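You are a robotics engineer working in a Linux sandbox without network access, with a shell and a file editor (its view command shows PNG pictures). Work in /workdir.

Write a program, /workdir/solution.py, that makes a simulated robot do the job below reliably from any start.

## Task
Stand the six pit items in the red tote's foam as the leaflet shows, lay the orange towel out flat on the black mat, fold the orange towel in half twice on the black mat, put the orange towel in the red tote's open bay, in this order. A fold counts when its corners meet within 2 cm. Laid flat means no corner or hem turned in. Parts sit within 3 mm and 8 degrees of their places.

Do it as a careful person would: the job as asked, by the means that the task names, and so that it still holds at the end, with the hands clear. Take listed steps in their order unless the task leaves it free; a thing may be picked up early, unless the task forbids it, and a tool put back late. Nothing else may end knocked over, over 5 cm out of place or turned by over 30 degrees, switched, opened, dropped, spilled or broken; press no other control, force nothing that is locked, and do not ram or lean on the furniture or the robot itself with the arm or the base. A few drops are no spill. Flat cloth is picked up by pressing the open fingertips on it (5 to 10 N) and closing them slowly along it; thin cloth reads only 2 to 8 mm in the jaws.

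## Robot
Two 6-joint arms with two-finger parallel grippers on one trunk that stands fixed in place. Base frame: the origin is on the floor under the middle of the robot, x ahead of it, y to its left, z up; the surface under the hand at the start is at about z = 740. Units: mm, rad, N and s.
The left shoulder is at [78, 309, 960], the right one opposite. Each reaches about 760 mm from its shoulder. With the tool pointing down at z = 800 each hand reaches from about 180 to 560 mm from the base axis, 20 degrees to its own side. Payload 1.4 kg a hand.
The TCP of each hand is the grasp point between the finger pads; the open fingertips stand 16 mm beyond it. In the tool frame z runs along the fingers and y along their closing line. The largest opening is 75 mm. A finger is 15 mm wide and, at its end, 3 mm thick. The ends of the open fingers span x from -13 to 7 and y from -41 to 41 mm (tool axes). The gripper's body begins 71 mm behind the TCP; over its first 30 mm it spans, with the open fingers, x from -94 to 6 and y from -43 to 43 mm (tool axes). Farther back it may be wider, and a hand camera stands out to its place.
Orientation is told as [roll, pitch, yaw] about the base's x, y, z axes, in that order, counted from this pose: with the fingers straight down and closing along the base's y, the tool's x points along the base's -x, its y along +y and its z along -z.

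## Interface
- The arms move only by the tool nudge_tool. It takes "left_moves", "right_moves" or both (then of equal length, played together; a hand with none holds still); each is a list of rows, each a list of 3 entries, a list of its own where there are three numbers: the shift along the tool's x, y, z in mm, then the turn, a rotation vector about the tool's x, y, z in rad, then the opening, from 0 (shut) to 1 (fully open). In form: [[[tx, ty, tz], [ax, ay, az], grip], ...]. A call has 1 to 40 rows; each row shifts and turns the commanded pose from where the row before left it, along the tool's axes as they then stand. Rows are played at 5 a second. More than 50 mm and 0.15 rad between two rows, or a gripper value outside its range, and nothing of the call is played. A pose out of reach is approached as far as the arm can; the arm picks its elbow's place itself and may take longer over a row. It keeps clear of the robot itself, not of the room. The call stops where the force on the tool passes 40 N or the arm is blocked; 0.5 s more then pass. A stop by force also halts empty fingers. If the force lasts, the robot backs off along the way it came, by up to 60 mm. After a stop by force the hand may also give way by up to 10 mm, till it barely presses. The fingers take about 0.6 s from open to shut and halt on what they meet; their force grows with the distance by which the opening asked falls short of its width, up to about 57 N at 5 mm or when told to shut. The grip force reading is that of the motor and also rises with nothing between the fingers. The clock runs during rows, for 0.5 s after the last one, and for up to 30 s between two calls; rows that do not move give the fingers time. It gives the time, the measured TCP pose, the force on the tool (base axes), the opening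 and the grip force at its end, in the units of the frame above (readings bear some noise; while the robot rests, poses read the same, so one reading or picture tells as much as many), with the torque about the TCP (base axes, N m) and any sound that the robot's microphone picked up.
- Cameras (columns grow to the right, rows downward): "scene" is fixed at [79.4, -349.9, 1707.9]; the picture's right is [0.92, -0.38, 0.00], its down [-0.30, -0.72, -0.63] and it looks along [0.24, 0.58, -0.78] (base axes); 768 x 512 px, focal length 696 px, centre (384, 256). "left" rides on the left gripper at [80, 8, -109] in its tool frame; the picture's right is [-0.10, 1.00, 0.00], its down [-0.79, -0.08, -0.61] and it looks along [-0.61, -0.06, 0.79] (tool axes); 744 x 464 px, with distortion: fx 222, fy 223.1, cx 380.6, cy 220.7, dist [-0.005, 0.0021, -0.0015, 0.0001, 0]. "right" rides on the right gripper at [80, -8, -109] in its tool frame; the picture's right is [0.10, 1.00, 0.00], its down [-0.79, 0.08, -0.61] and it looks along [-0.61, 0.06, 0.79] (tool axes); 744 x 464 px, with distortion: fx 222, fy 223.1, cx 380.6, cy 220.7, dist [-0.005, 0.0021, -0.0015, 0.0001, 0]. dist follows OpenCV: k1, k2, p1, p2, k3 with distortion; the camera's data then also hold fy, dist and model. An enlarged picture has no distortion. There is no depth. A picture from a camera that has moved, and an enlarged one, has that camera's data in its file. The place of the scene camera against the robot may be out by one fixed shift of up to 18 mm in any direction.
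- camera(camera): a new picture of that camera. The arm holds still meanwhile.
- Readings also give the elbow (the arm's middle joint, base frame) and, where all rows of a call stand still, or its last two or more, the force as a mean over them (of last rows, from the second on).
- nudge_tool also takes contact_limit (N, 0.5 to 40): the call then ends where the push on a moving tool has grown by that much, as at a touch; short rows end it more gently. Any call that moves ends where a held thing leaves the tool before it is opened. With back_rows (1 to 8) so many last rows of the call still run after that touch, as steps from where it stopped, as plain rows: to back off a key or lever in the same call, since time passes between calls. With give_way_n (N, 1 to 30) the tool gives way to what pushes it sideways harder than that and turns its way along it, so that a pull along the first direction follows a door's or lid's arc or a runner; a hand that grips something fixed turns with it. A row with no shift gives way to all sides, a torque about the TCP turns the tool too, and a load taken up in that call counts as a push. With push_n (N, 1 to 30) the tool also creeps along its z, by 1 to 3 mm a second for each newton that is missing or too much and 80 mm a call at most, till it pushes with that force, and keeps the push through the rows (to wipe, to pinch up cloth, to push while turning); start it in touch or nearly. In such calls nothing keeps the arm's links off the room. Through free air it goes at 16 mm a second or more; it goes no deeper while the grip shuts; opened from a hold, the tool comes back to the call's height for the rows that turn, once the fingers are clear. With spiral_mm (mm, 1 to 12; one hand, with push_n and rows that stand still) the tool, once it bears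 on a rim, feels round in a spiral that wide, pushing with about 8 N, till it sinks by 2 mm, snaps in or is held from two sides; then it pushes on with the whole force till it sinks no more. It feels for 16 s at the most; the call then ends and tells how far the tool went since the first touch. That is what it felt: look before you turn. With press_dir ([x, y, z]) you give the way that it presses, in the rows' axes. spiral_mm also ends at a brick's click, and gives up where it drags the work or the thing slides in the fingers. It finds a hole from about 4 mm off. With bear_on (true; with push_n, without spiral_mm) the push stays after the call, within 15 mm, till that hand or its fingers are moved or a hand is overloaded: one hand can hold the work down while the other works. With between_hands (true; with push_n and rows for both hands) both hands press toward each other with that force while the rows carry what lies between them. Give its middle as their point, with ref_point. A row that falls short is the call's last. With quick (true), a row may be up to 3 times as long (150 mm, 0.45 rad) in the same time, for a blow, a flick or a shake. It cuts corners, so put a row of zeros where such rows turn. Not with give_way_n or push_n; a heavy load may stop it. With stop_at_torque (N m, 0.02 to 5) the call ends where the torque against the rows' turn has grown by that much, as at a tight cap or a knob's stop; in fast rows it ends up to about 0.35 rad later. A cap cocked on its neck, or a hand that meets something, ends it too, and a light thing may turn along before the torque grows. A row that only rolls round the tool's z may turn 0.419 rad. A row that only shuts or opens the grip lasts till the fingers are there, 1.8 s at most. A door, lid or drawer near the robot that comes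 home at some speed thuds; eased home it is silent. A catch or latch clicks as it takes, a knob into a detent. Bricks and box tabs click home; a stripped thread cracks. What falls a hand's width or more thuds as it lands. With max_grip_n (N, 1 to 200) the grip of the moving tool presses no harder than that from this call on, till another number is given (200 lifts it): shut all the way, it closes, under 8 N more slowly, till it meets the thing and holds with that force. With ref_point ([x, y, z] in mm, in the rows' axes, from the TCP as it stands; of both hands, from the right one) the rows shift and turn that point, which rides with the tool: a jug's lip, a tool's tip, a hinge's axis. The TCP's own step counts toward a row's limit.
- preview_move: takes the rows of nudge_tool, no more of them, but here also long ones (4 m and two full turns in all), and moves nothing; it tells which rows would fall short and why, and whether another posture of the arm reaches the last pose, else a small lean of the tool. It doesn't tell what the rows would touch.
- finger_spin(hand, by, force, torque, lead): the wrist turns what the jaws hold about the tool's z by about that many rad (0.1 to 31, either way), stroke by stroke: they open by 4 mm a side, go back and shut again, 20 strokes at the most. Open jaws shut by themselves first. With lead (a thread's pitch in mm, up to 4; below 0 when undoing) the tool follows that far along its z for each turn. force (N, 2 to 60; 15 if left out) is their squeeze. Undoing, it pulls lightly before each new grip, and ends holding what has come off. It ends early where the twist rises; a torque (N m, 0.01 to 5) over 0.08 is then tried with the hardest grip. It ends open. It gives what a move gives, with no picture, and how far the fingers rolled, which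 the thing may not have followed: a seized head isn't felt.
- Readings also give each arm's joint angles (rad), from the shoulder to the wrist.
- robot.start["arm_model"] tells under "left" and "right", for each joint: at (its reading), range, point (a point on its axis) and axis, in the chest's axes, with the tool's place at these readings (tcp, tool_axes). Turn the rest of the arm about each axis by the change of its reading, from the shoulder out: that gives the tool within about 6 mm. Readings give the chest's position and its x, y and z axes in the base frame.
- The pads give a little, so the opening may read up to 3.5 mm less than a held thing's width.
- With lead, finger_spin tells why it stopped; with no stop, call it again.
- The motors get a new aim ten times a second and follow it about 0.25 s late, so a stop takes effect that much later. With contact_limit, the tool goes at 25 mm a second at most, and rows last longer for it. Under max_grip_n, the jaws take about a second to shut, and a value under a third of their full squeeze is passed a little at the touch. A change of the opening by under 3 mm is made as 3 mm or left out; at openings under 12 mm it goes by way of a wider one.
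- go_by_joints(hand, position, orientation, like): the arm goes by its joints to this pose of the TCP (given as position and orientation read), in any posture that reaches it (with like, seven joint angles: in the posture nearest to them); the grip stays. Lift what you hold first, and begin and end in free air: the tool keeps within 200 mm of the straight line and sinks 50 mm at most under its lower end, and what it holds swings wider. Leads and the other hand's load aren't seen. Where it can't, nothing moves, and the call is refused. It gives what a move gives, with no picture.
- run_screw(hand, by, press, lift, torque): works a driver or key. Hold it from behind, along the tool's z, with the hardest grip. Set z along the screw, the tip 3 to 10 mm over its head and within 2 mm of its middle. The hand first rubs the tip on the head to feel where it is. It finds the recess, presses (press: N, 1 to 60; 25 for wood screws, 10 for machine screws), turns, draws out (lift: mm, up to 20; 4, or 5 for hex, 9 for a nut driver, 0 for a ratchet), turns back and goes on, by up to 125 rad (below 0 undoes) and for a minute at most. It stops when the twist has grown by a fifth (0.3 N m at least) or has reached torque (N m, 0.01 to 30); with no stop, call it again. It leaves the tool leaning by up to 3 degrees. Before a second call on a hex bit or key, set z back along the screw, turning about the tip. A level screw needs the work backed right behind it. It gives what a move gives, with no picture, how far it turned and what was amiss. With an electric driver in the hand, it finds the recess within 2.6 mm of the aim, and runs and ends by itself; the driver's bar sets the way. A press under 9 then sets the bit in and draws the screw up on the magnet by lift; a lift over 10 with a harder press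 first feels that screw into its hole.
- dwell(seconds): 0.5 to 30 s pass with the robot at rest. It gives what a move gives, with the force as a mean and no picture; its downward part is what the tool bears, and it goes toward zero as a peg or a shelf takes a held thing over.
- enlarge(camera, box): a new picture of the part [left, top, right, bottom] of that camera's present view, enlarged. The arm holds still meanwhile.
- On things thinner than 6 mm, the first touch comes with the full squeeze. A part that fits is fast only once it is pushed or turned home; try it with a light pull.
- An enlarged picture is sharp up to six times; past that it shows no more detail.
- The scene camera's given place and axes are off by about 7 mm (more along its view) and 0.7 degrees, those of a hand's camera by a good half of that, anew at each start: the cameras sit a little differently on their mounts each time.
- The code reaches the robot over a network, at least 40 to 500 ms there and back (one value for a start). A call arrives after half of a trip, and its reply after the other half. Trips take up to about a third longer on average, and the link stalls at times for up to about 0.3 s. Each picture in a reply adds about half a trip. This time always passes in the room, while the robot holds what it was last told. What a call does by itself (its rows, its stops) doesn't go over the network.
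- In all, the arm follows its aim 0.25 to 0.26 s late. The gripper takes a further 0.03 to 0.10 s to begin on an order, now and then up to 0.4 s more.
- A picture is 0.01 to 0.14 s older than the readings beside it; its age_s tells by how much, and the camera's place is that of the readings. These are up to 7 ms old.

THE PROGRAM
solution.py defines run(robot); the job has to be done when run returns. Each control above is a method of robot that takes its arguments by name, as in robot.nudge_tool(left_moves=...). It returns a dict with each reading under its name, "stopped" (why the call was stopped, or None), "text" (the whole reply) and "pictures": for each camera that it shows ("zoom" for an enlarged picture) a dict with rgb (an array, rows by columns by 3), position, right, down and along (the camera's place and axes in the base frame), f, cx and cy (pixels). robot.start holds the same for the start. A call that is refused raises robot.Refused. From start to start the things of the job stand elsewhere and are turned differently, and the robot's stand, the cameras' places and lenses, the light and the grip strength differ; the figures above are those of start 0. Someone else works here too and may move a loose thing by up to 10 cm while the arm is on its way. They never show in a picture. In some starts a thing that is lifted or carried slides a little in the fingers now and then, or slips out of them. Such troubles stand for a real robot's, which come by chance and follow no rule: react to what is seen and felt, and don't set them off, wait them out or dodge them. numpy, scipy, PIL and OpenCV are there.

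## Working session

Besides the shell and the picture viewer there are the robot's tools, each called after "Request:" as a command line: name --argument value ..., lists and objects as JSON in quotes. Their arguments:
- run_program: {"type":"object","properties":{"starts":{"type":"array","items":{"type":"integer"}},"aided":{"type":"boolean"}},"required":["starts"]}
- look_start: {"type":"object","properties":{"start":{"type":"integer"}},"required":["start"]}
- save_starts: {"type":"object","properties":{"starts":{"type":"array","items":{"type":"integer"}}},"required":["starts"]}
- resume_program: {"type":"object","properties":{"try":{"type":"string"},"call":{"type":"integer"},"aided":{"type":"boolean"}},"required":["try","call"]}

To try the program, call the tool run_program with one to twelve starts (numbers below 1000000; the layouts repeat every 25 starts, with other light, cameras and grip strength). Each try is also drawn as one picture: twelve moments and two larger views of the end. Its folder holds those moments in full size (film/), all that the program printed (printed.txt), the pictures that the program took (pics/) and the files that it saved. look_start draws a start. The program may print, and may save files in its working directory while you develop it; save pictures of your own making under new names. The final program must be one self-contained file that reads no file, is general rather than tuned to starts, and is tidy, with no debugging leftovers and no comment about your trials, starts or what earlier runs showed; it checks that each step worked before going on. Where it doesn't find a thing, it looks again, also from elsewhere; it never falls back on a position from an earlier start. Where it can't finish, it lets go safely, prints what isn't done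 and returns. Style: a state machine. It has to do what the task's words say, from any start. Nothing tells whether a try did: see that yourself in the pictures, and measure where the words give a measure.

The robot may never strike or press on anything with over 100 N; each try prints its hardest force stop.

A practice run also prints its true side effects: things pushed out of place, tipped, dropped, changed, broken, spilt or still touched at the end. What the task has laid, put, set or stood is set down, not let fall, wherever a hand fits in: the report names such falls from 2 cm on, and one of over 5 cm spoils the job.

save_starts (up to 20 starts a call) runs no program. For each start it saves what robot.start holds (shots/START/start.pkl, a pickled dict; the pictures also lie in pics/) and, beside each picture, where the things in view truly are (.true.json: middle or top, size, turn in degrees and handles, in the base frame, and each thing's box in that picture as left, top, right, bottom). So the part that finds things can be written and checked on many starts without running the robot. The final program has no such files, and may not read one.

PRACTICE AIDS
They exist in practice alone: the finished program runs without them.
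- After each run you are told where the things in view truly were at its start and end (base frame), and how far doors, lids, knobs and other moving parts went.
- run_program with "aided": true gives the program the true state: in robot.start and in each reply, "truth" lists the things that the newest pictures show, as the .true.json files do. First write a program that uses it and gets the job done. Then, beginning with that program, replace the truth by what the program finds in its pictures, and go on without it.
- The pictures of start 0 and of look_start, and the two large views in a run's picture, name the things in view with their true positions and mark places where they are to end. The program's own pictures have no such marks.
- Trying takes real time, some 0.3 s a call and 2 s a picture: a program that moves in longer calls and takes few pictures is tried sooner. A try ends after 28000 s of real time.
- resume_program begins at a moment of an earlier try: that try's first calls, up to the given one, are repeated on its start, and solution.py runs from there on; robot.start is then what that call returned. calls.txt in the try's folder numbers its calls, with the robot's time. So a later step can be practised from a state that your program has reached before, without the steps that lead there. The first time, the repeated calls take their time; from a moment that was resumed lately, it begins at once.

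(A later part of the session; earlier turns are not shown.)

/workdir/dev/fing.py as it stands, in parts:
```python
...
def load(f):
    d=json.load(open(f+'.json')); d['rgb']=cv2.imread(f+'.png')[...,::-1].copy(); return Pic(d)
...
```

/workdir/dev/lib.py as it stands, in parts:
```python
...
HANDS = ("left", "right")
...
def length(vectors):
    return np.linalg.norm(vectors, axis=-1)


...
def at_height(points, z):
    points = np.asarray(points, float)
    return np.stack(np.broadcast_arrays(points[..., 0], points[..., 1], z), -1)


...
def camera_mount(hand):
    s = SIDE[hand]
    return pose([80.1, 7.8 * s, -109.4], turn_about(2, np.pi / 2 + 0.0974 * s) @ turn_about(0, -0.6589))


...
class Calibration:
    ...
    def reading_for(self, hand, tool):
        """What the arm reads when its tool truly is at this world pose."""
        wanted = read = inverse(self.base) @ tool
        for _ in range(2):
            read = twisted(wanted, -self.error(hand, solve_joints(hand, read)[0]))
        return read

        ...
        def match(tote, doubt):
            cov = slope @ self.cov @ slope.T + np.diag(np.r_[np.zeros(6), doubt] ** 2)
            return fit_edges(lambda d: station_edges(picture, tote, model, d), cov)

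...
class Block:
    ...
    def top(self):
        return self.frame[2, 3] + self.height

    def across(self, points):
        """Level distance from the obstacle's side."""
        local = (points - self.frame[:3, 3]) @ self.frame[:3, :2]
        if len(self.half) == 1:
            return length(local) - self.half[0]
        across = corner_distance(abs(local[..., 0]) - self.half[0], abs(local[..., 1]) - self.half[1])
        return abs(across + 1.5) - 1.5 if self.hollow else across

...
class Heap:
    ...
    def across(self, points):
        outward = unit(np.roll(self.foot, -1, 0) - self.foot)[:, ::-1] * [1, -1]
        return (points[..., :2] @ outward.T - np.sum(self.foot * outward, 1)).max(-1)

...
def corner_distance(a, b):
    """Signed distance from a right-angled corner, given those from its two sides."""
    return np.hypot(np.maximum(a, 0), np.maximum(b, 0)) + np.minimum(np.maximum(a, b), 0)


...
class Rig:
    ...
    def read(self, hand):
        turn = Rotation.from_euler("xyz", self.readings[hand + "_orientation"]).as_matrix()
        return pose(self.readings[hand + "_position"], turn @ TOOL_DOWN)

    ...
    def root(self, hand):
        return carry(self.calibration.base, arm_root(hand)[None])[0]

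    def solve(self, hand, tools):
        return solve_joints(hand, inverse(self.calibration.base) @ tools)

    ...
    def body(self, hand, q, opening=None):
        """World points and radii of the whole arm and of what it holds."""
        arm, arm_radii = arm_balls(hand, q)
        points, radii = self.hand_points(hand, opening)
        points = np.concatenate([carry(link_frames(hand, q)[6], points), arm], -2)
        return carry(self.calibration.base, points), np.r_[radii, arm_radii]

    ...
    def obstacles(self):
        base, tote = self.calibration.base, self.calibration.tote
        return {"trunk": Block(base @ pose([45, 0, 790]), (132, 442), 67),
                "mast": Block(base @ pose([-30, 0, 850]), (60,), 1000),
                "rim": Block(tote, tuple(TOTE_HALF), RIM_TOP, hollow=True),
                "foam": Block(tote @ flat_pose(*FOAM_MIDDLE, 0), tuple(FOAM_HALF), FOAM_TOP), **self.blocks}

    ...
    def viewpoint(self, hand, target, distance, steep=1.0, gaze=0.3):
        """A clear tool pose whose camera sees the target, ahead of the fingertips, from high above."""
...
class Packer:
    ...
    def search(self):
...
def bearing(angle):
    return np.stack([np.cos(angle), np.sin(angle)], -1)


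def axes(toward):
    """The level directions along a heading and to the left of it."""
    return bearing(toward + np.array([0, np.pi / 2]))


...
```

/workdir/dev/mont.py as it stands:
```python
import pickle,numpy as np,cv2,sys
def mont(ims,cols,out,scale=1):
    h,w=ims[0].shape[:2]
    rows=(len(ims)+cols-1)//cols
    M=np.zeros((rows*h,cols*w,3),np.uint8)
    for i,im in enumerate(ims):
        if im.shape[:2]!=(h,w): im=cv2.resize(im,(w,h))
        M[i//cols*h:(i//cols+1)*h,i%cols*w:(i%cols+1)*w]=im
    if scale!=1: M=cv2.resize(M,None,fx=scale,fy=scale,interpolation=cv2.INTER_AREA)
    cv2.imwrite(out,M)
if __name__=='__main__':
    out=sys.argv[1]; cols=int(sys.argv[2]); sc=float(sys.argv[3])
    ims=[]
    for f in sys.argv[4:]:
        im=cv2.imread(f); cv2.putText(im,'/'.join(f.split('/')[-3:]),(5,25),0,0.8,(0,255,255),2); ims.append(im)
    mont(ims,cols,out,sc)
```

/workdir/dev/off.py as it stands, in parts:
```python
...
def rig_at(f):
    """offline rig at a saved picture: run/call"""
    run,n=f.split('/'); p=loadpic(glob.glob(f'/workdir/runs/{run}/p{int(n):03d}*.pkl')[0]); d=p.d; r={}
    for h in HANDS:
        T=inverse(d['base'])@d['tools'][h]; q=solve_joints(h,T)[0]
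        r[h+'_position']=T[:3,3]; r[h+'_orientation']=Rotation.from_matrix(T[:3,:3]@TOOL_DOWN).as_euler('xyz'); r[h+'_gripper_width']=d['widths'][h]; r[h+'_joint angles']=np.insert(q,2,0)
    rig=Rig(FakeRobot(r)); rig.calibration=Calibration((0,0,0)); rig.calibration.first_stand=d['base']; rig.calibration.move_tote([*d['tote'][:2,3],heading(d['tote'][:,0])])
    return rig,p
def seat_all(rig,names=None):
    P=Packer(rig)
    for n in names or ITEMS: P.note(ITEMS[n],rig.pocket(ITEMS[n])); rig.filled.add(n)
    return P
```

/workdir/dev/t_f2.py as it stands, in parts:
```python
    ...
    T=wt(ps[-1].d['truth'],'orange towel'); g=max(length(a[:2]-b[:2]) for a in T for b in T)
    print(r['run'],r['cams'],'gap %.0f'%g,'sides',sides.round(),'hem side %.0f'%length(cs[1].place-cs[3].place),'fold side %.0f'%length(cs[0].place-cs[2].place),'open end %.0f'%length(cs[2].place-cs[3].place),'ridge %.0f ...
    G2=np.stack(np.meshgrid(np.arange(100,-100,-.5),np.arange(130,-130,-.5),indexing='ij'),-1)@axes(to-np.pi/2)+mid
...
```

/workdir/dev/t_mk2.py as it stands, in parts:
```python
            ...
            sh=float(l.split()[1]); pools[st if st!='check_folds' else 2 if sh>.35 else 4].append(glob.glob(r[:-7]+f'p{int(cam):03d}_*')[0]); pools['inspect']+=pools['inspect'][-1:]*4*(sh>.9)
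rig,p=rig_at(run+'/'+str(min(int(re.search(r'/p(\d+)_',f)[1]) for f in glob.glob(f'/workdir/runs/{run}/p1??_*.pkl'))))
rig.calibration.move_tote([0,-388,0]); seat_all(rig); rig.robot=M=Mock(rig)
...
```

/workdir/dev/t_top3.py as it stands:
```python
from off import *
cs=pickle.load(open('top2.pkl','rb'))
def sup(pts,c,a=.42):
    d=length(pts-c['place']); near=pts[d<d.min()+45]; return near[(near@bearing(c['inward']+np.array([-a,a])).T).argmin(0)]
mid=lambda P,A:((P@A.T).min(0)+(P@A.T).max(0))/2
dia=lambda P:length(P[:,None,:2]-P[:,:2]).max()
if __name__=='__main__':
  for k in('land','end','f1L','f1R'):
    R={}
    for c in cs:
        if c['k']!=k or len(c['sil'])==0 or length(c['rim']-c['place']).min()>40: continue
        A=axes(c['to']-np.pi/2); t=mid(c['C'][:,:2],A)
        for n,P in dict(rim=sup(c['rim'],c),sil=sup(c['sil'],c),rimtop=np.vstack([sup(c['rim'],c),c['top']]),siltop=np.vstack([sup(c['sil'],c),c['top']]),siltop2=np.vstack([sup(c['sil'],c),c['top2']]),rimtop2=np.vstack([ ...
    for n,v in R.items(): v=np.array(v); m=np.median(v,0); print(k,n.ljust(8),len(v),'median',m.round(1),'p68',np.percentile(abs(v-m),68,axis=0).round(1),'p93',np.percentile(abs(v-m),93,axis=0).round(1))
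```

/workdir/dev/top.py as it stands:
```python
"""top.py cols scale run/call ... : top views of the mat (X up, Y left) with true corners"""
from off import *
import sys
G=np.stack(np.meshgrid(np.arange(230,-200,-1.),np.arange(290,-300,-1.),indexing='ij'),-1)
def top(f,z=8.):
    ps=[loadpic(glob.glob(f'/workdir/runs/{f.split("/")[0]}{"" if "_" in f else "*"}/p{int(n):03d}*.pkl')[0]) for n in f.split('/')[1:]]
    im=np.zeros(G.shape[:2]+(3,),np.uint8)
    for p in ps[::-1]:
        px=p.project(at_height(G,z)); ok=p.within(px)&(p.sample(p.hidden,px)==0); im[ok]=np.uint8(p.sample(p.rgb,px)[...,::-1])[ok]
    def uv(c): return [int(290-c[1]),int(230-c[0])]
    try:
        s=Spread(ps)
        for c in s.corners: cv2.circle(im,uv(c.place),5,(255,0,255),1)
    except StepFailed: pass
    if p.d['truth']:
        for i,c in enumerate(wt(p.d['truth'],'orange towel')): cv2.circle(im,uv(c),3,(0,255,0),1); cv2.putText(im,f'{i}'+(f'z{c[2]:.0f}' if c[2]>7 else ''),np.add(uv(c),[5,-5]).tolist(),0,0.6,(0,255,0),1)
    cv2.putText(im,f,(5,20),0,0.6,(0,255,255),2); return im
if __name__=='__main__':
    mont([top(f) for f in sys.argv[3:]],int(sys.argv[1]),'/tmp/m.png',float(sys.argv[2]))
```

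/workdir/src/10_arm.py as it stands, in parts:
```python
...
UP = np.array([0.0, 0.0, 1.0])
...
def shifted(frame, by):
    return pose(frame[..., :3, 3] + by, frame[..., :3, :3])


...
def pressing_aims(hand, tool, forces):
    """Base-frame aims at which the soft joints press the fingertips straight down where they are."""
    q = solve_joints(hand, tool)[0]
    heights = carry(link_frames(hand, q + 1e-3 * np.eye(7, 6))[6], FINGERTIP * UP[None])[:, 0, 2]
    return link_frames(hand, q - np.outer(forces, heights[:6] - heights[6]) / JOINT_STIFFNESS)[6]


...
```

```bash
cd /workdir/dev; grep -n -A14 "def pressing_aims\|^HAND_BALLS\|def hand_balls\|def shoulder_gap\|def arm_balls" ../src/10_arm.py | cut -c1-170 | head -70; cat off.py | head -40; cat > t_body.py <<'E'
from off import *
import re
for f in sorted(glob.glob('/workdir/runs/08[4-9]*/log.txt')+glob.glob('/workdir/runs/09*/log.txt')):
    n=None
    for l in open(f):
        m=re.match(r'\s*\[(\d+)\] camera',l)
        if m: n=m[1]
        if l.startswith('STATE'): st=l.split()[1]
        if "robot's body" in l:
            h=re.search(r'(\w+) hand out of reach',l)[1]; rig,p=rig_at(f.split('/')[-2]+'/'+n); T=p.d['tools'][h].copy(); pos=eval(re.search(h[0]+r'x\d+ p(\[.*?\])',l)[1]); o=[]
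            if 'x27' in l or 'max_grip' in l:
                T[2,3]=19
                for dz in (8,0,-8,-16):
                    q=rig.solve(h,shifted(T,dz*UP))[0]; P,R=rig.body(h,q,52); b=rig.obstacles()['trunk']; d=corner_distance(b.across(P),P[:,2]-b.top)-R; o.append((int(d.min()),int(d.argmin())))
                A=rig.calibration.reading_for(h,T); o.append((pressing_aims(h,A,np.array([10.]))[0]-A)[:3,3].round()); o.append(T[:3,0].round(2))
            print(f.split('/')[-2],st,h,pos,re.search(r'short by \S+',l)[0],o)
E
python3 t_body.py | cut -c1-200
```

```text
137:def pressing_aims(hand, tool, forces):
138-    """Base-frame aims at which the soft joints press the fingertips straight down where they are."""
139-    q = solve_joints(hand, tool)[0]
140-    heights = carry(link_frames(hand, q + 1e-3 * np.eye(7, 6))[6], FINGERTIP * UP[None])[:, 0, 2]
141-    return link_frames(hand, q - np.outer(forces, heights[:6] - heights[6]) / JOINT_STIFFNESS)[6]
142-
143-
144:def shoulder_gap(hand, tool):
145-    """The room between the hand's camera and its own shoulder, for base-frame tool poses."""
146-    return length((carry(tool, np.array([[88.0, 0, -120]]))[..., 0, :] - arm_root(hand))[..., :2]) - 62
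147-
148-
149-def camera_mount(hand):
150-    s = SIDE[hand]
151-    return pose([80.1, 7.8 * s, -109.4], turn_about(2, np.pi / 2 + 0.0974 * s) @ turn_about(0, -0.6589))
152-
153-
154-# Sections of a finger: tool z, x of its front, x of its back, thickness.
155-FINGER_SECTIONS = [(16, 3.5, -6.3, 1.5), (11, 6.5, -11, 2), (0, 6.5, -21, 4), (-15, 6.5, -35, 6.6),
156-                   (-30, 6.5, -49, 13), (-46, 6.5, -62, 20), (-66, 6.5, -72, 24)]
157-BODY_CORNERS = np.array([*itertools.product(np.linspace(6, -94, 6), np.linspace(-45, 45, 5), [-68]),
158-                         *itertools.product((6, -44, -94), (-45, 0, 45), [-101])])
159:HAND_BALLS = np.array([(-44, 0, -125, 36), (-44, 0, -170, 40), (88, 0, -120, 20), (50, 0, -140, 12),
160-                       (15, 0, -140, 12)], float)
161-
162-
163-def finger_points(opening, side):
164-    return np.array([(x, side * (opening / 2 + y), z) for z, front, back, thick in FINGER_SECTIONS
165-                     for x in (front, (front + back) / 2, back) for y in (0, thick)])
166-
167-
168:def hand_balls(opening):
169-    """Points and radii, in the tool frame, that stand for the gripper and its camera."""
170-    points = np.vstack([finger_points(opening, 1), finger_points(opening, -1), BODY_CORNERS])
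171-    return np.vstack([points, HAND_BALLS[:, :3]]), np.r_[np.clip(-points[:, 2] / 14, 0, 5), HAND_BALLS[:, 3] + 5]
172-
173-
174:def arm_balls(hand, q):
175-    """Base-frame points and radii that stand for the arm from its shoulder to its wrist."""
176-    frames = link_frames(hand, q)
177-    share = np.linspace(0, 1, 6)[:, None]
178-    points = np.concatenate([carry(frames[1], share * [0, 0, UPPER_ARM]),
179-                             carry(frames[2], share * [0, 0, FOREARM[2]] + [FOREARM[0], 0, 0]),
180-                             carry(frames[3], np.array([(-45.0, 0, 30), (-60.0, 0, WRIST_LINK)]))], -2)
181-    return points, np.full(points.shape[-2], 45.0)
import pickle,json,glob,time,sys
from lib import *
from mont import mont
np.set_printoptions(suppress=True,linewidth=200)
def wt(T,name):
    m=T['black mat']; W=inverse(flat_pose(m['top'][0],m['top'][1],np.radians(m['yaw']+90),742.)); t=T[name]
    if 'own_corners' in t: return carry(W,np.array(t['own_corners']))
    c=carry(W,np.array([t['centre']]))[0]; return flat_pose(c[0],c[1],np.radians(t['yaw']-m['yaw']-90),t['foot_top_z'][0]-742)
class FakeRobot:
    Refused=ValueError
    def __init__(s,d): s.start=d
def start(s):
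    import os
    fn=f'/tmp/st{s}.pkl'
    d=pickle.load(open(f'/workdir/shots/{s}/start.pkl','rb')); T={}
    for f in glob.glob(f'/workdir/shots/{s}/pics/*.true.json'):
        for t in json.load(open(f))['things']: T[t['name']]=t
    rig=Rig(FakeRobot(d)); pics=[Picture(d['pictures'][c],c) for c in('scene','left','right')]
    if os.path.exists(fn):
        rig.calibration,X=pickle.load(open(fn,'rb'))
        for p,x in zip(pics,X): p.frame,p.hidden,p.locked=x
        return rig,pics,T
    rig.calibrate(pics)
    pickle.dump((rig.calibration,[(p.frame,p.hidden,p.locked) for p in pics]),open(fn,'wb'))
    return rig,pics,T
def loadpic(f):
    d=pickle.load(open(f,'rb'))
    p=Picture(dict(rgb=cv2.imdecode(d['rgb'],1),f=d['focal'][0],fy=d['focal'][1],cx=d['centre'][0]+.5,cy=d['centre'][1]+.5,dist=d['dist'],right=[1,0,0],down=[0,1,0],along=[0,0,1],position=[0,0,0]),d['camera'])
    p.frame=d['frame']; p.hidden=cv2.imdecode(d['hidden'],0); p.locked=d['locked']; p.d=d; p.orange=towel_pixels(p); p.covered=cv2.imdecode(d['covered'],0) if 'covered' in d else cv2.dilate(p.hidden,np.ones((9,9)))
    add_bleached(p); return p
def bgr(p): return np.ascontiguousarray(p.rgb[...,::-1].astype(np.uint8))
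def rig_at(f):
    """offline rig at a saved picture: run/call"""
    run,n=f.split('/'); p=loadpic(glob.glob(f'/workdir/runs/{run}/p{int(n):03d}*.pkl')[0]); d=p.d; r={}
    for h in HANDS:
        T=inverse(d['base'])@d['tools'][h]; q=solve_joints(h,T)[0]
        r[h+'_position']=T[:3,3]; r[h+'_orientation']=Rotation.from_matrix(T[:3,:3]@TOOL_DOWN).as_euler('xyz'); r[h+'_gripper_width']=d['widths'][h]; r[h+'_joint angles']=np.insert(q,2,0)
    rig=Rig(FakeRobot(r)); rig.calibration=Calibration((0,0,0)); rig.calibration.first_stand=d['base']; rig.calibration.move_tote([*d['tote'][:2,3],heading(d['tote'][:,0])])
    return rig,p
def seat_all(rig,names=None):
084_start100 trail right [204.2, 416.8, 809.8] short by 11.0 []
084_start100 trail right [203.7, 417.9, 811.2] short by 5.0 []
084_start115 take_hem right [244.2, 43.4, 763.9] short by 6.0 [(16, 125), (8, 125), (0, 125), (-7, 125), array([  3., -10., -23.]), array([-0.99,  0.04,  0.11])]Traceback (most recent call last):
  File "/workdir/dev/t_body.py", line 10, in <module>
    h=re.search(r'(\w+) hand out of reach',l)[1]; rig,p=rig_at(f.split('/')[-2]+'/'+n); T=p.d['tools'][h].copy(); pos=eval(re.search(h[0]+r'x\d+ p(\[.*?\])',l)[1]); o=[]
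      ~~~~~~~~~~~~~~~~~~~~~~~~~~~~~~~~~~~~~~~^^^
TypeError: 'NoneType' object is not subscriptable
```

```bash
cd /workdir/dev; sed -i "s/if \"robot's body\" in l:/if \"robot's body\" in l and 'hand out of' in l:/" t_body.py; python3 t_body.py | cut -c1-200 | tail -n +4; grep -h -A0 "PINCH" ../runs/090_start{175,179,190}/log.txt ../runs/089_start{150,154,165}/log.txt | awk '{gsub(/\[/,"");} $3<-135{print $2,$3,$4,"lean",$(NF>0?index($0,"lean")?8:8:8),$9,$10}' | head -30 | tr '\n' ';'
```

```text
087_start125 trail right [206.0, 422.7, 821.0] short by 9.0 []
087_start125 lay_out right [223.2, 246.8, 782.7] short by 10.0 []
087_start140 take_pair right [249.7, 46.9, 764.6] short by 4.0 [(6, 125), (-1, 125), (-9, 125), (-17, 125), array([ -3., -15., -23.]), array([-1.  , -0.01, -0.02])]
087_start140 take_hem right [253.6, 62.7, 765.5] short by 3.0 [(8, 125), (0, 125), (-7, 125), (-15, 125), array([ -1., -13., -23.]), array([-1.  , -0.02,  0.  ])]
089_start150 take_pair right [237.7, 254.3, 777.2] short by 9.0 [(6, 41), (5, 41), (0, 113), (0, 113), array([ -9., -39., -49.]), array([ 0.46, -0.73, -0.5 ])]
089_start165 take_hem right [249.5, 61.3, 763.4] short by 6.0 [(14, 125), (6, 125), (-1, 125), (-9, 125), array([  1., -12., -24.]), array([-1.  , -0.02,  0.08])]
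089_start165 take_hem right [261.9, 47.7, 763.4] short by 5.0 [(5, 125), (-2, 125), (-10, 125), (-18, 125), array([ -3., -15., -23.]), array([-1.  ,  0.01, -0.02])]
089_start165 take_pair right [238.5, 16.3, 763.7] short by 5.0 [(14, 125), (6, 125), (-1, 125), (-9, 125), array([  1., -13., -20.]), array([-0.99,  0.14,  0.09])]
089_start165 take_pair right [258.5, 152.3, 765.7] short by 10.0 [(8, 125), (0, 125), (-7, 125), (-15, 125), array([ -5., -25., -35.]), array([-0.88,  0.48,  0.  ])]
090_start190 take_hem right [239.0, 48.5, 765.0] short by 5.0 [(7, 125), (0, 125), (-8, 125), (-16, 125), array([ -2., -14., -21.]), array([-1.  ,  0.01, -0.01])]
090_start190 take_hem right [245.3, 41.3, 763.4] short by 4.0 [(15, 125), (7, 125), (0, 125), (-8, 125), array([  3.,  -9., -22.]), array([-1.  , -0.01,  0.1 ])]
090_start190 take_pair right [239.4, 53.4, 764.5] short by 5.0 [(6, 125), (-1, 125), (-9, 125), (-17, 125), array([ -2., -13., -22.]), array([-1.  , -0.05, -0.02])]
090_start190 take_pair right [249.2, 50.8, 765.1] short by 5.0 [(5, 125), (-2, 125), (-10, 125), (-18, 125), array([ -3., -15., -23.]), array([-1.  , -0.03, -0.02])]
090_start190 take_hem right [239.2, 52.6, 764.8] short by 7.0 [(7, 125), (0, 125), (-8, 125), (-16, 125), array([ -1., -13., -22.]), array([-1.  ,  0.05,  0.  ])]
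   lean   ;   lean   ;   lean   ;   lean   ;   lean   ;   lean   ;   lean   ;   lean   ;   lean   ;right -138. -201.] lean 24.0 width 4.2;   lean   ;left -137. 145.] lean 24.0 width 4.0;   lean   ;   lean   ;   lean   ;   lean   ;   lean   ;   lean   ;   lean   ;   lean   ;   lean   ;   lean   ;   lean   ;   lean   ;   lean   ;   lean   ;   lean   ;   lean   ;   lean   ;   lean   ;
```

```bash
cd /workdir/dev; python3 seq.py 9 0.35 090_start180:9-18 090_start181:7-16 090_start196:19-26 090_start195:12-21 090_start188:10-19; for s in 180 181 188 195 196; do grep -A60 "STATE start_over" ../runs/090_start$s/log.txt | grep PINCH | cut -c1-170 | head -3; echo; done
```

```text
  PINCH left [-58. 173.] closing 100.0 lean -0.0 width 6.2 tips [-64. 170.  47.] true [-21, 22, 6] [-20, -3, 43] [-23, 0, 75] [-25, 15, 3]
  PINCH right [ -84. -138.] closing 58.0 lean 18.0 width 4.7 tips [ -81. -133.   26.] true [-2, 9, 33] [-2, 10, 37]

  PINCH left [-49. 159.] closing 120.0 lean 30.0 width 4.5 tips [-51. 150.  35.] true [-11, -17, 60] [-25, 27, 3] [-22, 31, 8] [-6, -12, 50]
  PINCH right [-114. -137.] closing 76.0 lean 12.0 width 6.2 tips [-113. -131.   26.] true [3, 6, 53] [-13, 9, 24]

  PINCH left [-143.  192.] closing 110.0 lean 24.0 width 9.0 tips [-149.  185.   38.] true [-7, -11, 63] [-17, -8, 28] [-11, -4, 29] [-10, -9, 76]
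  PINCH left [-108.   47.] closing 100.0 lean 18.0 width 9.0 tips [-115.   51.   21.] true

  PINCH right [-101.  199.] closing 160.0 lean 24.0 width 7.1 tips [-97. 192.  36.] true [6, 0, 46] [-33, 22, 3] [-4, 34, 6] [7, 0, 36]
  PINCH right [ 24. -59.] closing 130.0 lean -0.0 width 6.1 tips [ 13. -60.  23.] true [-25, -14, 19] [11, 17, 22]

  PINCH left [-71. 167.] closing 100.0 lean -0.0 width 4.7 tips [-78. 162.  47.] true [-25, 13, 3] [-7, -8, 80] [-5, -5, 71] [-19, 20, 8]
  PINCH right [ -53. -163.] closing 70.0 lean 12.0 width 7.4 tips [ -56. -158.   25.] true [2, 67, 2] [21, 76, 3]
  PINCH left [-49. 197.] closing 110.0 lean -0.0 width 7.0 tips [-55. 190.  45.] true [-18, -10, 38] [-28, 13, 5] [-31, 5, 4] [-12, -9, 54]
```

View /tmp/m.png

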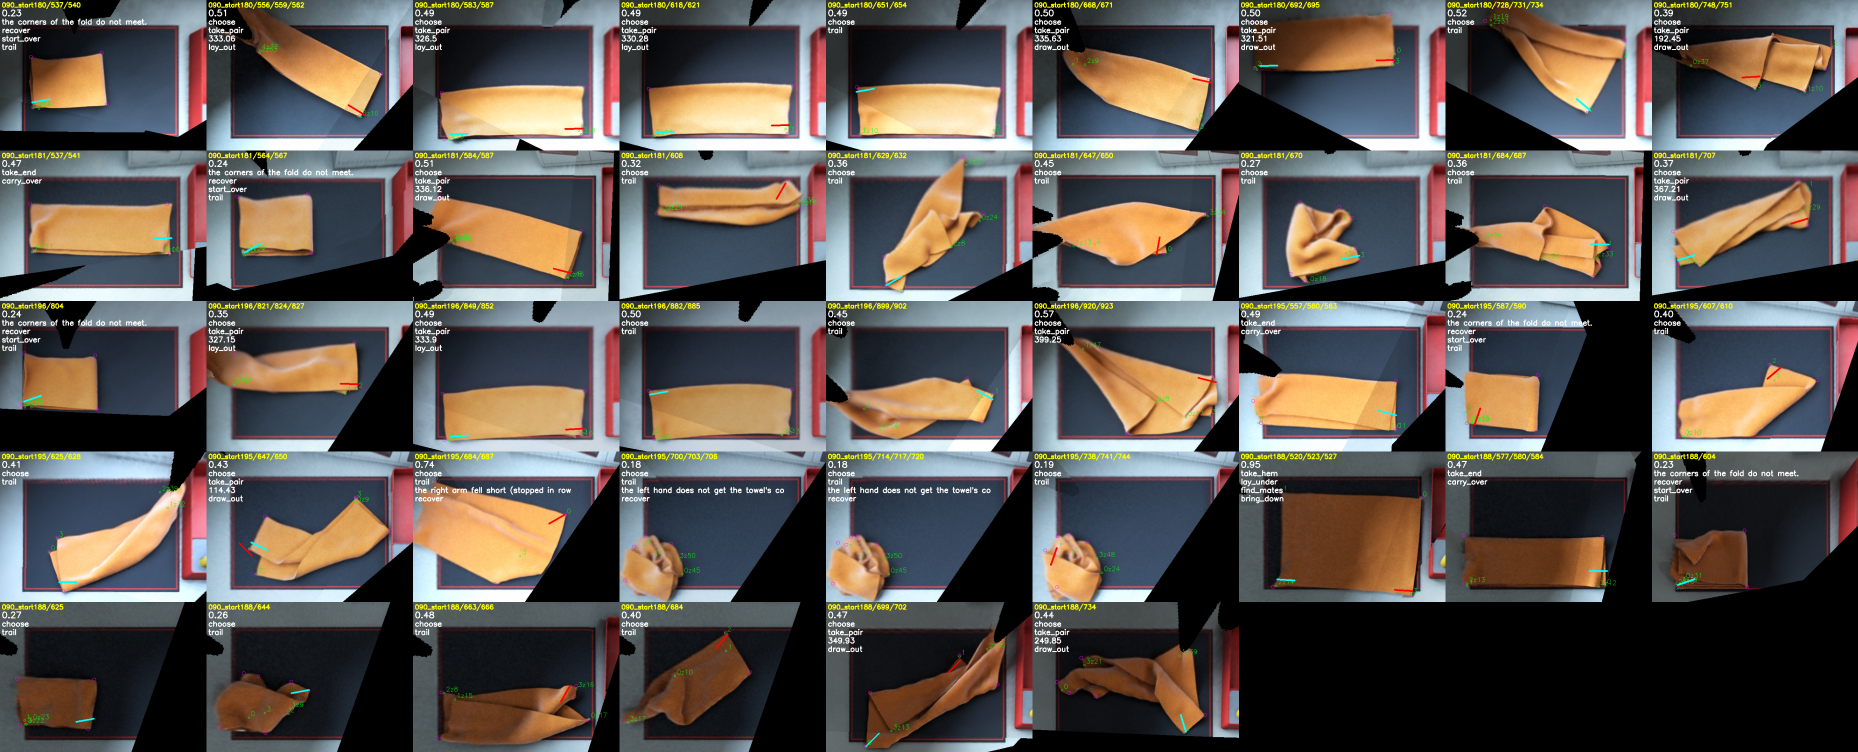

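```bash
cd /workdir/dev; cat > t_top5.py <<'E'
from t_top3 import *
import re
rows=[]; last=None
for c in cs:
    if c['k']=='land': land=c
    if c['k']=='end': end=c
    if c['k']!='f2' or last is land: continue
    last=land; f=land['fs'][0]; n=int(re.search(r'/p(\d+)_',f)[1]); L=open(f[:f.rindex('/')]+'/log.txt').read(); i=L.index(f'[{n}] camera')
    num=lambda s:np.array([float(x) for x in s.split()])
    mate=num(re.search(r'corner \[(.*?)\]',L[i:])[1]); pin=num(re.findall(r'PINCH \w+ \[(.*?)\]',L[:i])[-1]); A=axes(land['to']-np.pi/2); d=pickle.load(open(f,'rb')); lean=d['tools'][d['camera']][0,2]
    C=(c['C'][:,:2]-c['C'][0,:2])@A.T; new=sup(land['rim'],land).mean(0)
    if length(new-mate)>30: new=mate
    sh=(new-mate)@A.T; dx=((sup(end['rim'],end).mean(0)-pin)@A.T)[0]+45
    rows.append((c['tag'],C,sh,dx,lean,d['camera']))
for use in (0,1):
    E=np.array([r[1][2:].mean(0)+r[2]-[use*r[3],0]-r[1][:2].mean(0) for r in rows]); X=np.array([[1,r[4]] for r in rows]); ok=np.array([r[5]=='left' for r in rows])
    w=ok*1.
    for _ in range(5): B=np.linalg.lstsq(X*w[:,None],E*w[:,None],rcond=None)[0]; w=ok/np.sqrt(np.maximum(1,length(E-X@B)/5))
    R=E-X@B; G=np.array([dia(np.vstack([r[1][:2],r[1][2:]+r[2]-[use*r[3],0]-x@B])) for r,x in zip(rows,X)])
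    print('use',use,B.round(1).tolist(),'p68',np.percentile(abs(R),68,axis=0).round(1),'gaps',np.sort(G).round().astype(int))
for r,g,e in sorted(zip(rows,G,R),key=lambda t:-t[1])[:14]: print(r[0],r[5][0],'gap %.0f'%g,'lean %.2f'%r[4],'c1',r[1][1].round(),'c2-c3',(r[1][2]-r[1][3]).round(),'miss',e.round())
E
python3 t_top5.py; sed -n '/STATE start_over/,$p' ../runs/090_start180/log.txt | grep -E "^TOWEL  |PINCH" | cut -c1-130 | head -12; sed -n '/STATE start_over/,$p' ../runs/090_start196/log.txt | grep -E "^TOWEL  " | cut -c1-130 | tail -6 | head -4
```

```text
use 0 [[2.1, 2.4], [4.9, -9.7]] p68 [4.2 7.5] gaps [ 8  8  9  9  9  9  9 10 10 11 11 11 11 11 12 12 13 13 13 13 14 14 14 15 15 16 16 17 17 18 18 19 20 21 22 22 22 22 22 23 23 24 24 26 38]
use 1 [[0.8, 2.3], [2.1, -10.0]] p68 [4.4 7.6] gaps [ 8  8  9  9  9 10 10 10 10 10 10 11 11 11 12 12 12 12 13 13 14 14 14 14 14 15 15 16 17 17 17 18 20 21 21 22 22 22 23 23 23 24 24 24 34]
90/195 l gap 34 lean 0.67 c1 [31.  9.] c2-c3 [-1.  1.] miss [-15. -10.]
89/154 l gap 24 lean 0.08 c1 [4. 4.] c2-c3 [-5. -8.] miss [ -4. -16.]
90/188 l gap 24 lean 0.58 c1 [6. 3.] c2-c3 [ 11. -13.] miss [  9. -11.]
89/165 l gap 24 lean -0.02 c1 [-6. -5.] c2-c3 [ -5. -17.] miss [ 3. 11.]
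89/163 l gap 23 lean 0.66 c1 [-13. -19.] c2-c3 [-1.  1.] miss [ 5. 10.]
89/153 l gap 23 lean 0.24 c1 [-5. -5.] c2-c3 [-3. 16.] miss [-1. 13.]
89/152 l gap 23 lean 0.35 c1 [-2. -7.] c2-c3 [ 1. 18.] miss [ 4. 10.]
89/151 l gap 22 lean 0.37 c1 [-0. -7.] c2-c3 [ 6. 18.] miss [-1. 10.]
89/156 l gap 22 lean 0.72 c1 [-2. -7.] c2-c3 [ 5. 21.] miss [0. 8.]
84/112 l gap 22 lean 0.43 c1 [7. 4.] c2-c3 [0. 4.] miss [  2. -18.]
84/121 l gap 21 lean 0.13 c1 [  2. -10.] c2-c3 [ 7. 17.] miss [2. 7.]
90/179 l gap 21 lean 0.10 c1 [17. 12.] c2-c3 [12. -3.] miss [ 6. -3.]
90/193 l gap 20 lean 0.44 c1 [12.  5.] c2-c3 [2. 6.] miss [-8. -6.]
89/170 r gap 18 lean -0.17 c1 [13.  0.] c2-c3 [11. 14.] miss [ 5. -5.]
  PINCH left [-58. 173.] closing 100.0 lean -0.0 width 6.2 tips [-64. 170.  47.] true [-21, 22, 6] [-20, -3, 43] [-23, 0, 75] [-25
TOWEL  [[-101, -143, 3], [86, 137, 32], [79, 139, 63], [-104, -150, 10]] 0.47
  PINCH right [ -84. -138.] closing 58.0 lean 18.0 width 4.7 tips [ -81. -133.   26.] true [-2, 9, 33] [-2, 10, 37]
TOWEL  [[-143, -183, 4], [-168, 189, 3], [-170, 184, 8], [-153, -191, 8]] 0.5
  PINCH right [-138. -170.] closing 92.0 lean -0.0 width 8.1 tips [-144. -172.   28.] true [-14, -3, 26] [-23, -4, 31]
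  PINCH left [-153.  160.] closing 92.0 lean -0.0 width 6.5 tips [-159.  150.   35.] true [-22, -11, 32] [-20, -10, 61]
TOWEL  [[-138, -184, 3], [-157, 194, 3], [-158, 189, 11], [-151, -192, 3]] 0.5
  PINCH right [-128. -170.] closing 91.0 lean -0.0 width 9.9 tips [-135. -172.   27.] true [-18, -4, 23] [-25, -17, 27]
  PINCH left [-147.  159.] closing 91.0 lean -0.0 width 7.8 tips [-151.  150.   34.] true [-17, -9, 31] [-15, -11, 61]
TOWEL  [[-142, -189, 3], [-152, 192, 3], [-154, 192, 10], [-161, -188, 6]] 0.5
  PINCH left [-28. 178.] closing 100.0 lean -0.0 width 6.2 tips [-35. 171.  27.] true
TOWEL  [[-111, -180, 3], [47, 175, 3], [46, 140, 9], [-142, -182, 3]] 0.49
TOWEL  [[-71, 219, 18], [-67, 212, 5], [-73, 201, 4], [-63, 218, 24]] 0.27
TOWEL  [[-10, 212, 42], [-34, -106, 4], [-21, -139, 3], [-5, 212, 57]] 0.41
TOWEL  [[-167, 190, 3], [-158, -172, 10], [-153, -191, 3], [-166, 191, 8]] 0.5
TOWEL  [[-151, 195, 3], [-153, -174, 13], [-150, -192, 5], [-167, 185, 8]] 0.5
```

```bash
cd /workdir/dev; cat > t_top4.py <<'E'
from t_top3 import *
rows=[]; last=None
def at(c,key,z): p=c[key]+1.2*bearing(c['inward']); cam=c['cam']; return cam[:2]+(p-cam[:2])*(cam[2]-z)/(cam[2]-c['z'])
for c in cs:
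    if c['k']=='land': land=c
    if c['k']!='f2' or last is land: continue
    last=land; A=axes(c['to']-np.pi/2); C=c['C']; loc=lambda P:(P-C[0,:2])@A.T
    S=loc(sup(c['rim'],c)); Lw=loc(sup(land['rim'],land,.35)); top=loc(at(c,'top',26)); lt=loc(at(land,'top2',10))
    if length(Lw).max()>50: Lw=np.array([[15,3.],[15,3]])
    L1=np.array([min(Lw[0,0],lt[0]),Lw[0,1]]); S1=np.array([min(S[0,0],max(top[0],L1[0])+3),S[0,1]])
    e=[dia(np.vstack([Lw,top,S[0]])),dia(np.vstack([Lw[1],L1,top,S[0]])),dia(np.vstack([Lw[1],L1,top,S1])),dia(np.vstack([Lw[1],[L1[0],lt[1]],top,S[0]]))]
    rows.append((dia(C),c['tag'],e))
print(' | '.join('%s %.0f: %s'%(t,g,' '.join('%.0f'%x for x in e)) for g,t,e in sorted(rows)))
D=np.array([np.array(e)-g for g,t,e in rows]); print(np.median(D,0).round(1),np.percentile(abs(D-np.median(D,0)),[68,90],axis=0).round(1))
E
python3 t_top4.py; cat > t_vp.py <<'E'
from off import *
import re
for run,n,c in (('090_start175',483,(-85,170)),('090_start177',402,(-75,160)),('090_start181',564,(-69,182)),('090_start188',604,(-159,200)),('090_start193',479,(-111,174)),('090_start195',587,(-140,210)),('090_start196',605,(-85,180))):
    rig,p=rig_at(f'{run}/{n}'); seat_all(rig); c=np.array(c,float); o=[]
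    for h in HANDS:
        for d,st,gz in ((271,1,.2),(271,3,.4),(380,3,.4)):
            T=rig.viewpoint(h,at_height(c,0.),d,steep=st,gaze=gz); cam=(T@camera_mount(h))[:3,3]; o.append('%s %s z%d m%.2f'%(h[0],((cam[:2]-c)/cam[2]).round(1),cam[2],rig.solve(h,T)[1]))
    print(run[9:],[int(length(rig.root(h)[:2]-c)) for h in HANDS],' | '.join(o))
E
python3 t_vp.py
```

```text
84/100 8: 10 9 9 9 | 89/162 8: 7 7 7 7 | 89/164 8: 5 5 5 6 | 84/114 9: 8 8 7 8 | 89/153 9: 8 8 8 8 | 87/126 9: 9 9 9 9 | 89/151 10: 11 11 11 11 | 90/177 10: 15 11 11 12 | 84/102 11: 8 9 9 8 | 84/113 11: 10 10 9 10 | 87/138 13: 13 8 8 10 | 88/156 13: 14 14 13 14 | 90/181 14: 11 11 11 11 | 89/150 14: 13 13 11 13 | 89/153 14: 14 14 14 14 | 88/163 14: 20 20 15 20 | 90/178 14: 19 15 15 16 | 89/159 15: 18 18 18 18 | 90/197 15: 12 6 6 7 | 89/152 16: 18 18 17 18 | 90/180 16: 18 18 18 18 | 90/180 18: 18 18 18 18 | 87/143 18: 13 13 13 13 | 89/170 18: 25 25 20 25 | 89/170 19: 21 21 18 21 | 90/195 19: 21 15 15 17 | 90/188 19: 20 20 20 20 | 90/196 20: 10 10 10 10 | 90/196 20: 20 20 20 20 | 90/193 20: 18 18 13 18 | 90/179 21: 23 18 18 19 | 89/154 21: 15 12 12 13 | 89/156 21: 17 17 14 17 | 87/145 22: 10 11 11 10 | 84/112 22: 20 20 20 20 | 89/151 22: 18 18 18 19 | 89/152 22: 18 18 18 20 | 89/163 23: 10 10 10 11 | 84/121 23: 18 18 17 23 | 89/153 25: 26 26 26 26 | 90/175 26: 28 28 28 28 | 90/181 26: 9 9 9 15 | 89/165 29: 27 27 27 27 | 90/188 29: 28 28 28 28 | 90/195 34: 19 19 19 20
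[-0.9 -1.4 -1.8 -1.1] [[3.3 3.1 3.1 2.7]
 [8.7 8.4 7.7 8.7]]
175 [370, 906] l [-0.1 -0.1] z266 m0.24 | l [-0.1 -0. ] z229 m0.10 | l [-0.2 -0.1] z318 m0.11 | r [ 0.  -3.5] z112 m0.71 | r [ 0.  -3.1] z125 m0.40 | r [-0.5 -2. ] z199 m0.36
177 [299, 692] l [-0. -0.] z270 m0.21 | l [0. 0.] z271 m0.14 | l [-0.1 -0. ] z319 m0.12 | r [-0.5 -1.1] z174 m0.29 | r [-0.5 -1. ] z217 m0.23 | r [-0.5 -0.9] z316 m0.35
181 [586, 762] l [-0.7 -0.5] z201 m0.78 | l [-0.6 -0.4] z256 m0.34 | l [-0.6 -0.4] z299 m0.30 | r [-0.2 -2.2] z110 m0.68 | r [-0.1 -1.4] z238 m0.36 | r [-0.1 -1.4] z223 m0.11
188 [553, 681] l [-0.6 -0.3] z224 m0.53 | l [-0.6 -0.3] z229 m0.14 | l [-0.6 -0.3] z322 m0.17 | r [-0.1 -1.2] z174 m0.43 | r [-0.1 -1.1] z217 m0.38 | r [-0.1 -1. ] z263 m0.25
193 [354, 728] l [-0.2 -0. ] z266 m0.29 | l [-0.1  0. ] z229 m0.10 | l [-0.2 -0. ] z318 m0.12 | r [-0.8 -1.4] z143 m0.51 | r [-0.5 -1. ] z272 m0.20 | r [-0.5 -1. ] z305 m0.43
195 [568, 555] l [-0.7 -0.1] z224 m0.37 | l [-0.8 -0.2] z213 m0.37 | l [-0.8 -0.2] z299 m0.36 | r [-0.2 -0.7] z224 m0.52 | r [-0.2 -0.6] z229 m0.11 | r [-0.2 -0.6] z322 m0.17
196 [347, 770] l [-0.  0.] z270 m0.11 | l [0. 0.] z230 m0.10 | l [-0.2 -0.1] z313 m0.11 | r [-1. -2.] z110 m0.60 | r [-0.6 -1.2] z238 m0.25 | r [-0.6 -1.2] z268 m0.56
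```

```bash
cd /workdir/dev; for r in ../runs/08[4-9]* ../runs/090*; do awk -v r=${r##*start} '/STATE take_ridge/{on=1} on&&/nudge/{match($0,/ w[0-9.-]+/); a=b; b=substr($0,RSTART+2,RLENGTH-2)} on&&/PINCH/{printf "%s:%s>%s ",r,a,b; on=0}' $r/log.txt; done; echo; cat ed.py; cat ../src/00_head.py; grep -n "def sample" -A8 ../src/20_picture.py; grep -n "def shows\|def within" -A4 ../src/20_picture.py
```

```text
100:41.6>7.3 102:9.3>9.0 112:8.0>8.0 113:0.0>0.0 113:3.4>3.1 114:7.6>7.6 121:8.9>8.9 126:9.6>9.3 143:7.4>7.0 150:6.4>6.0 151:0.0>0.0 151:0.0>0.0 151:8.3>8.3 153:6.1>4.2 154:5.1>5.1 156:8.5>8.5 159:0.0>0.0 159:0.0>0.0 159:9.0>8.7 162:4.2>4.0 163:0.0>0.0 163:5.8>5.5 164:8.0>8.0 175:2.3>2.3 177:9.0>8.8 178:9.8>9.8 179:3.2>3.0 181:42.6>8.8 188:8.4>8.4 193:7.6>7.6 195:4.8>4.8 197:9.5>9.1 
import glob
class Ed:
    def __init__(s,n): s.f=glob.glob(f'/workdir/src/{n}_*.py')[0] if isinstance(n,int) or n.isdigit() else n; s.s=open(s.f).read()
    def rep(s,a,b):
        assert s.s.count(a)==1,(s.s.count(a),a); s.s=s.s.replace(a,b); return s.save()
    def span(s,a,z,b):
        assert s.s.count(a)==1,(s.s.count(a),a); i=s.s.index(a); j=s.s.index(z,i+1) if z else len(s.s); s.s=s.s[:i]+b+s.s[j:]; return s.save()
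    def before(s,a,b): return s.rep(a,b+a)
    def save(s): open(s.f,'w').write(s.s); return s
"""Packs the pit kit: six items into the tote's foam, then the towel, flattened and folded twice.

Lengths are in mm, angles in rad. The world frame lies on the middle of the mat's top: x across the
mat toward the leaflet, y along it away from the tote, z up. The readings of the arms are off by
degrees, so every picture is matched against the mat's red line, the tote and the fingers, and a
Kalman filter learns from this where the hands and cameras truly are.
"""
import itertools
from collections import Counter
from contextlib import suppress
from dataclasses import dataclass, replace

import cv2
import numpy as np
from scipy.ndimage import gaussian_filter1d, maximum_filter1d
from scipy.spatial.transform import Rotation


class StepFailed(Exception):
    """A step did not work; the state machine decides whether to try it again."""
53:    def sample(self, image, pixels):
54-        flat = pixels.reshape(-1, 2).astype(np.float32)
55-        rows = np.resize(flat, (len(flat) // 1024 + 1, 1024, 2))
56-        values = cv2.remap(image, rows, None, cv2.INTER_LINEAR, borderMode=cv2.BORDER_REPLICATE)
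57-        return values.reshape((-1,) + image.shape[2:])[:len(flat)].reshape(pixels.shape[:-1] + image.shape[2:])
58-
59-    def within(self, pixels, border=3):
60-        return ((pixels > border) & (pixels < self.size - 1 - border)).all(-1)
61-
59:    def within(self, pixels, border=3):
60-        return ((pixels > border) & (pixels < self.size - 1 - border)).all(-1)
61-
62:    def shows(self, pixels):
63-        return self.within(pixels) & (self.sample(self.hidden, pixels) == 0)
64-
65-    def hide_hull(self, points, margin):
66-        hull = cv2.convexHull(np.int32(self.project(points)))
```

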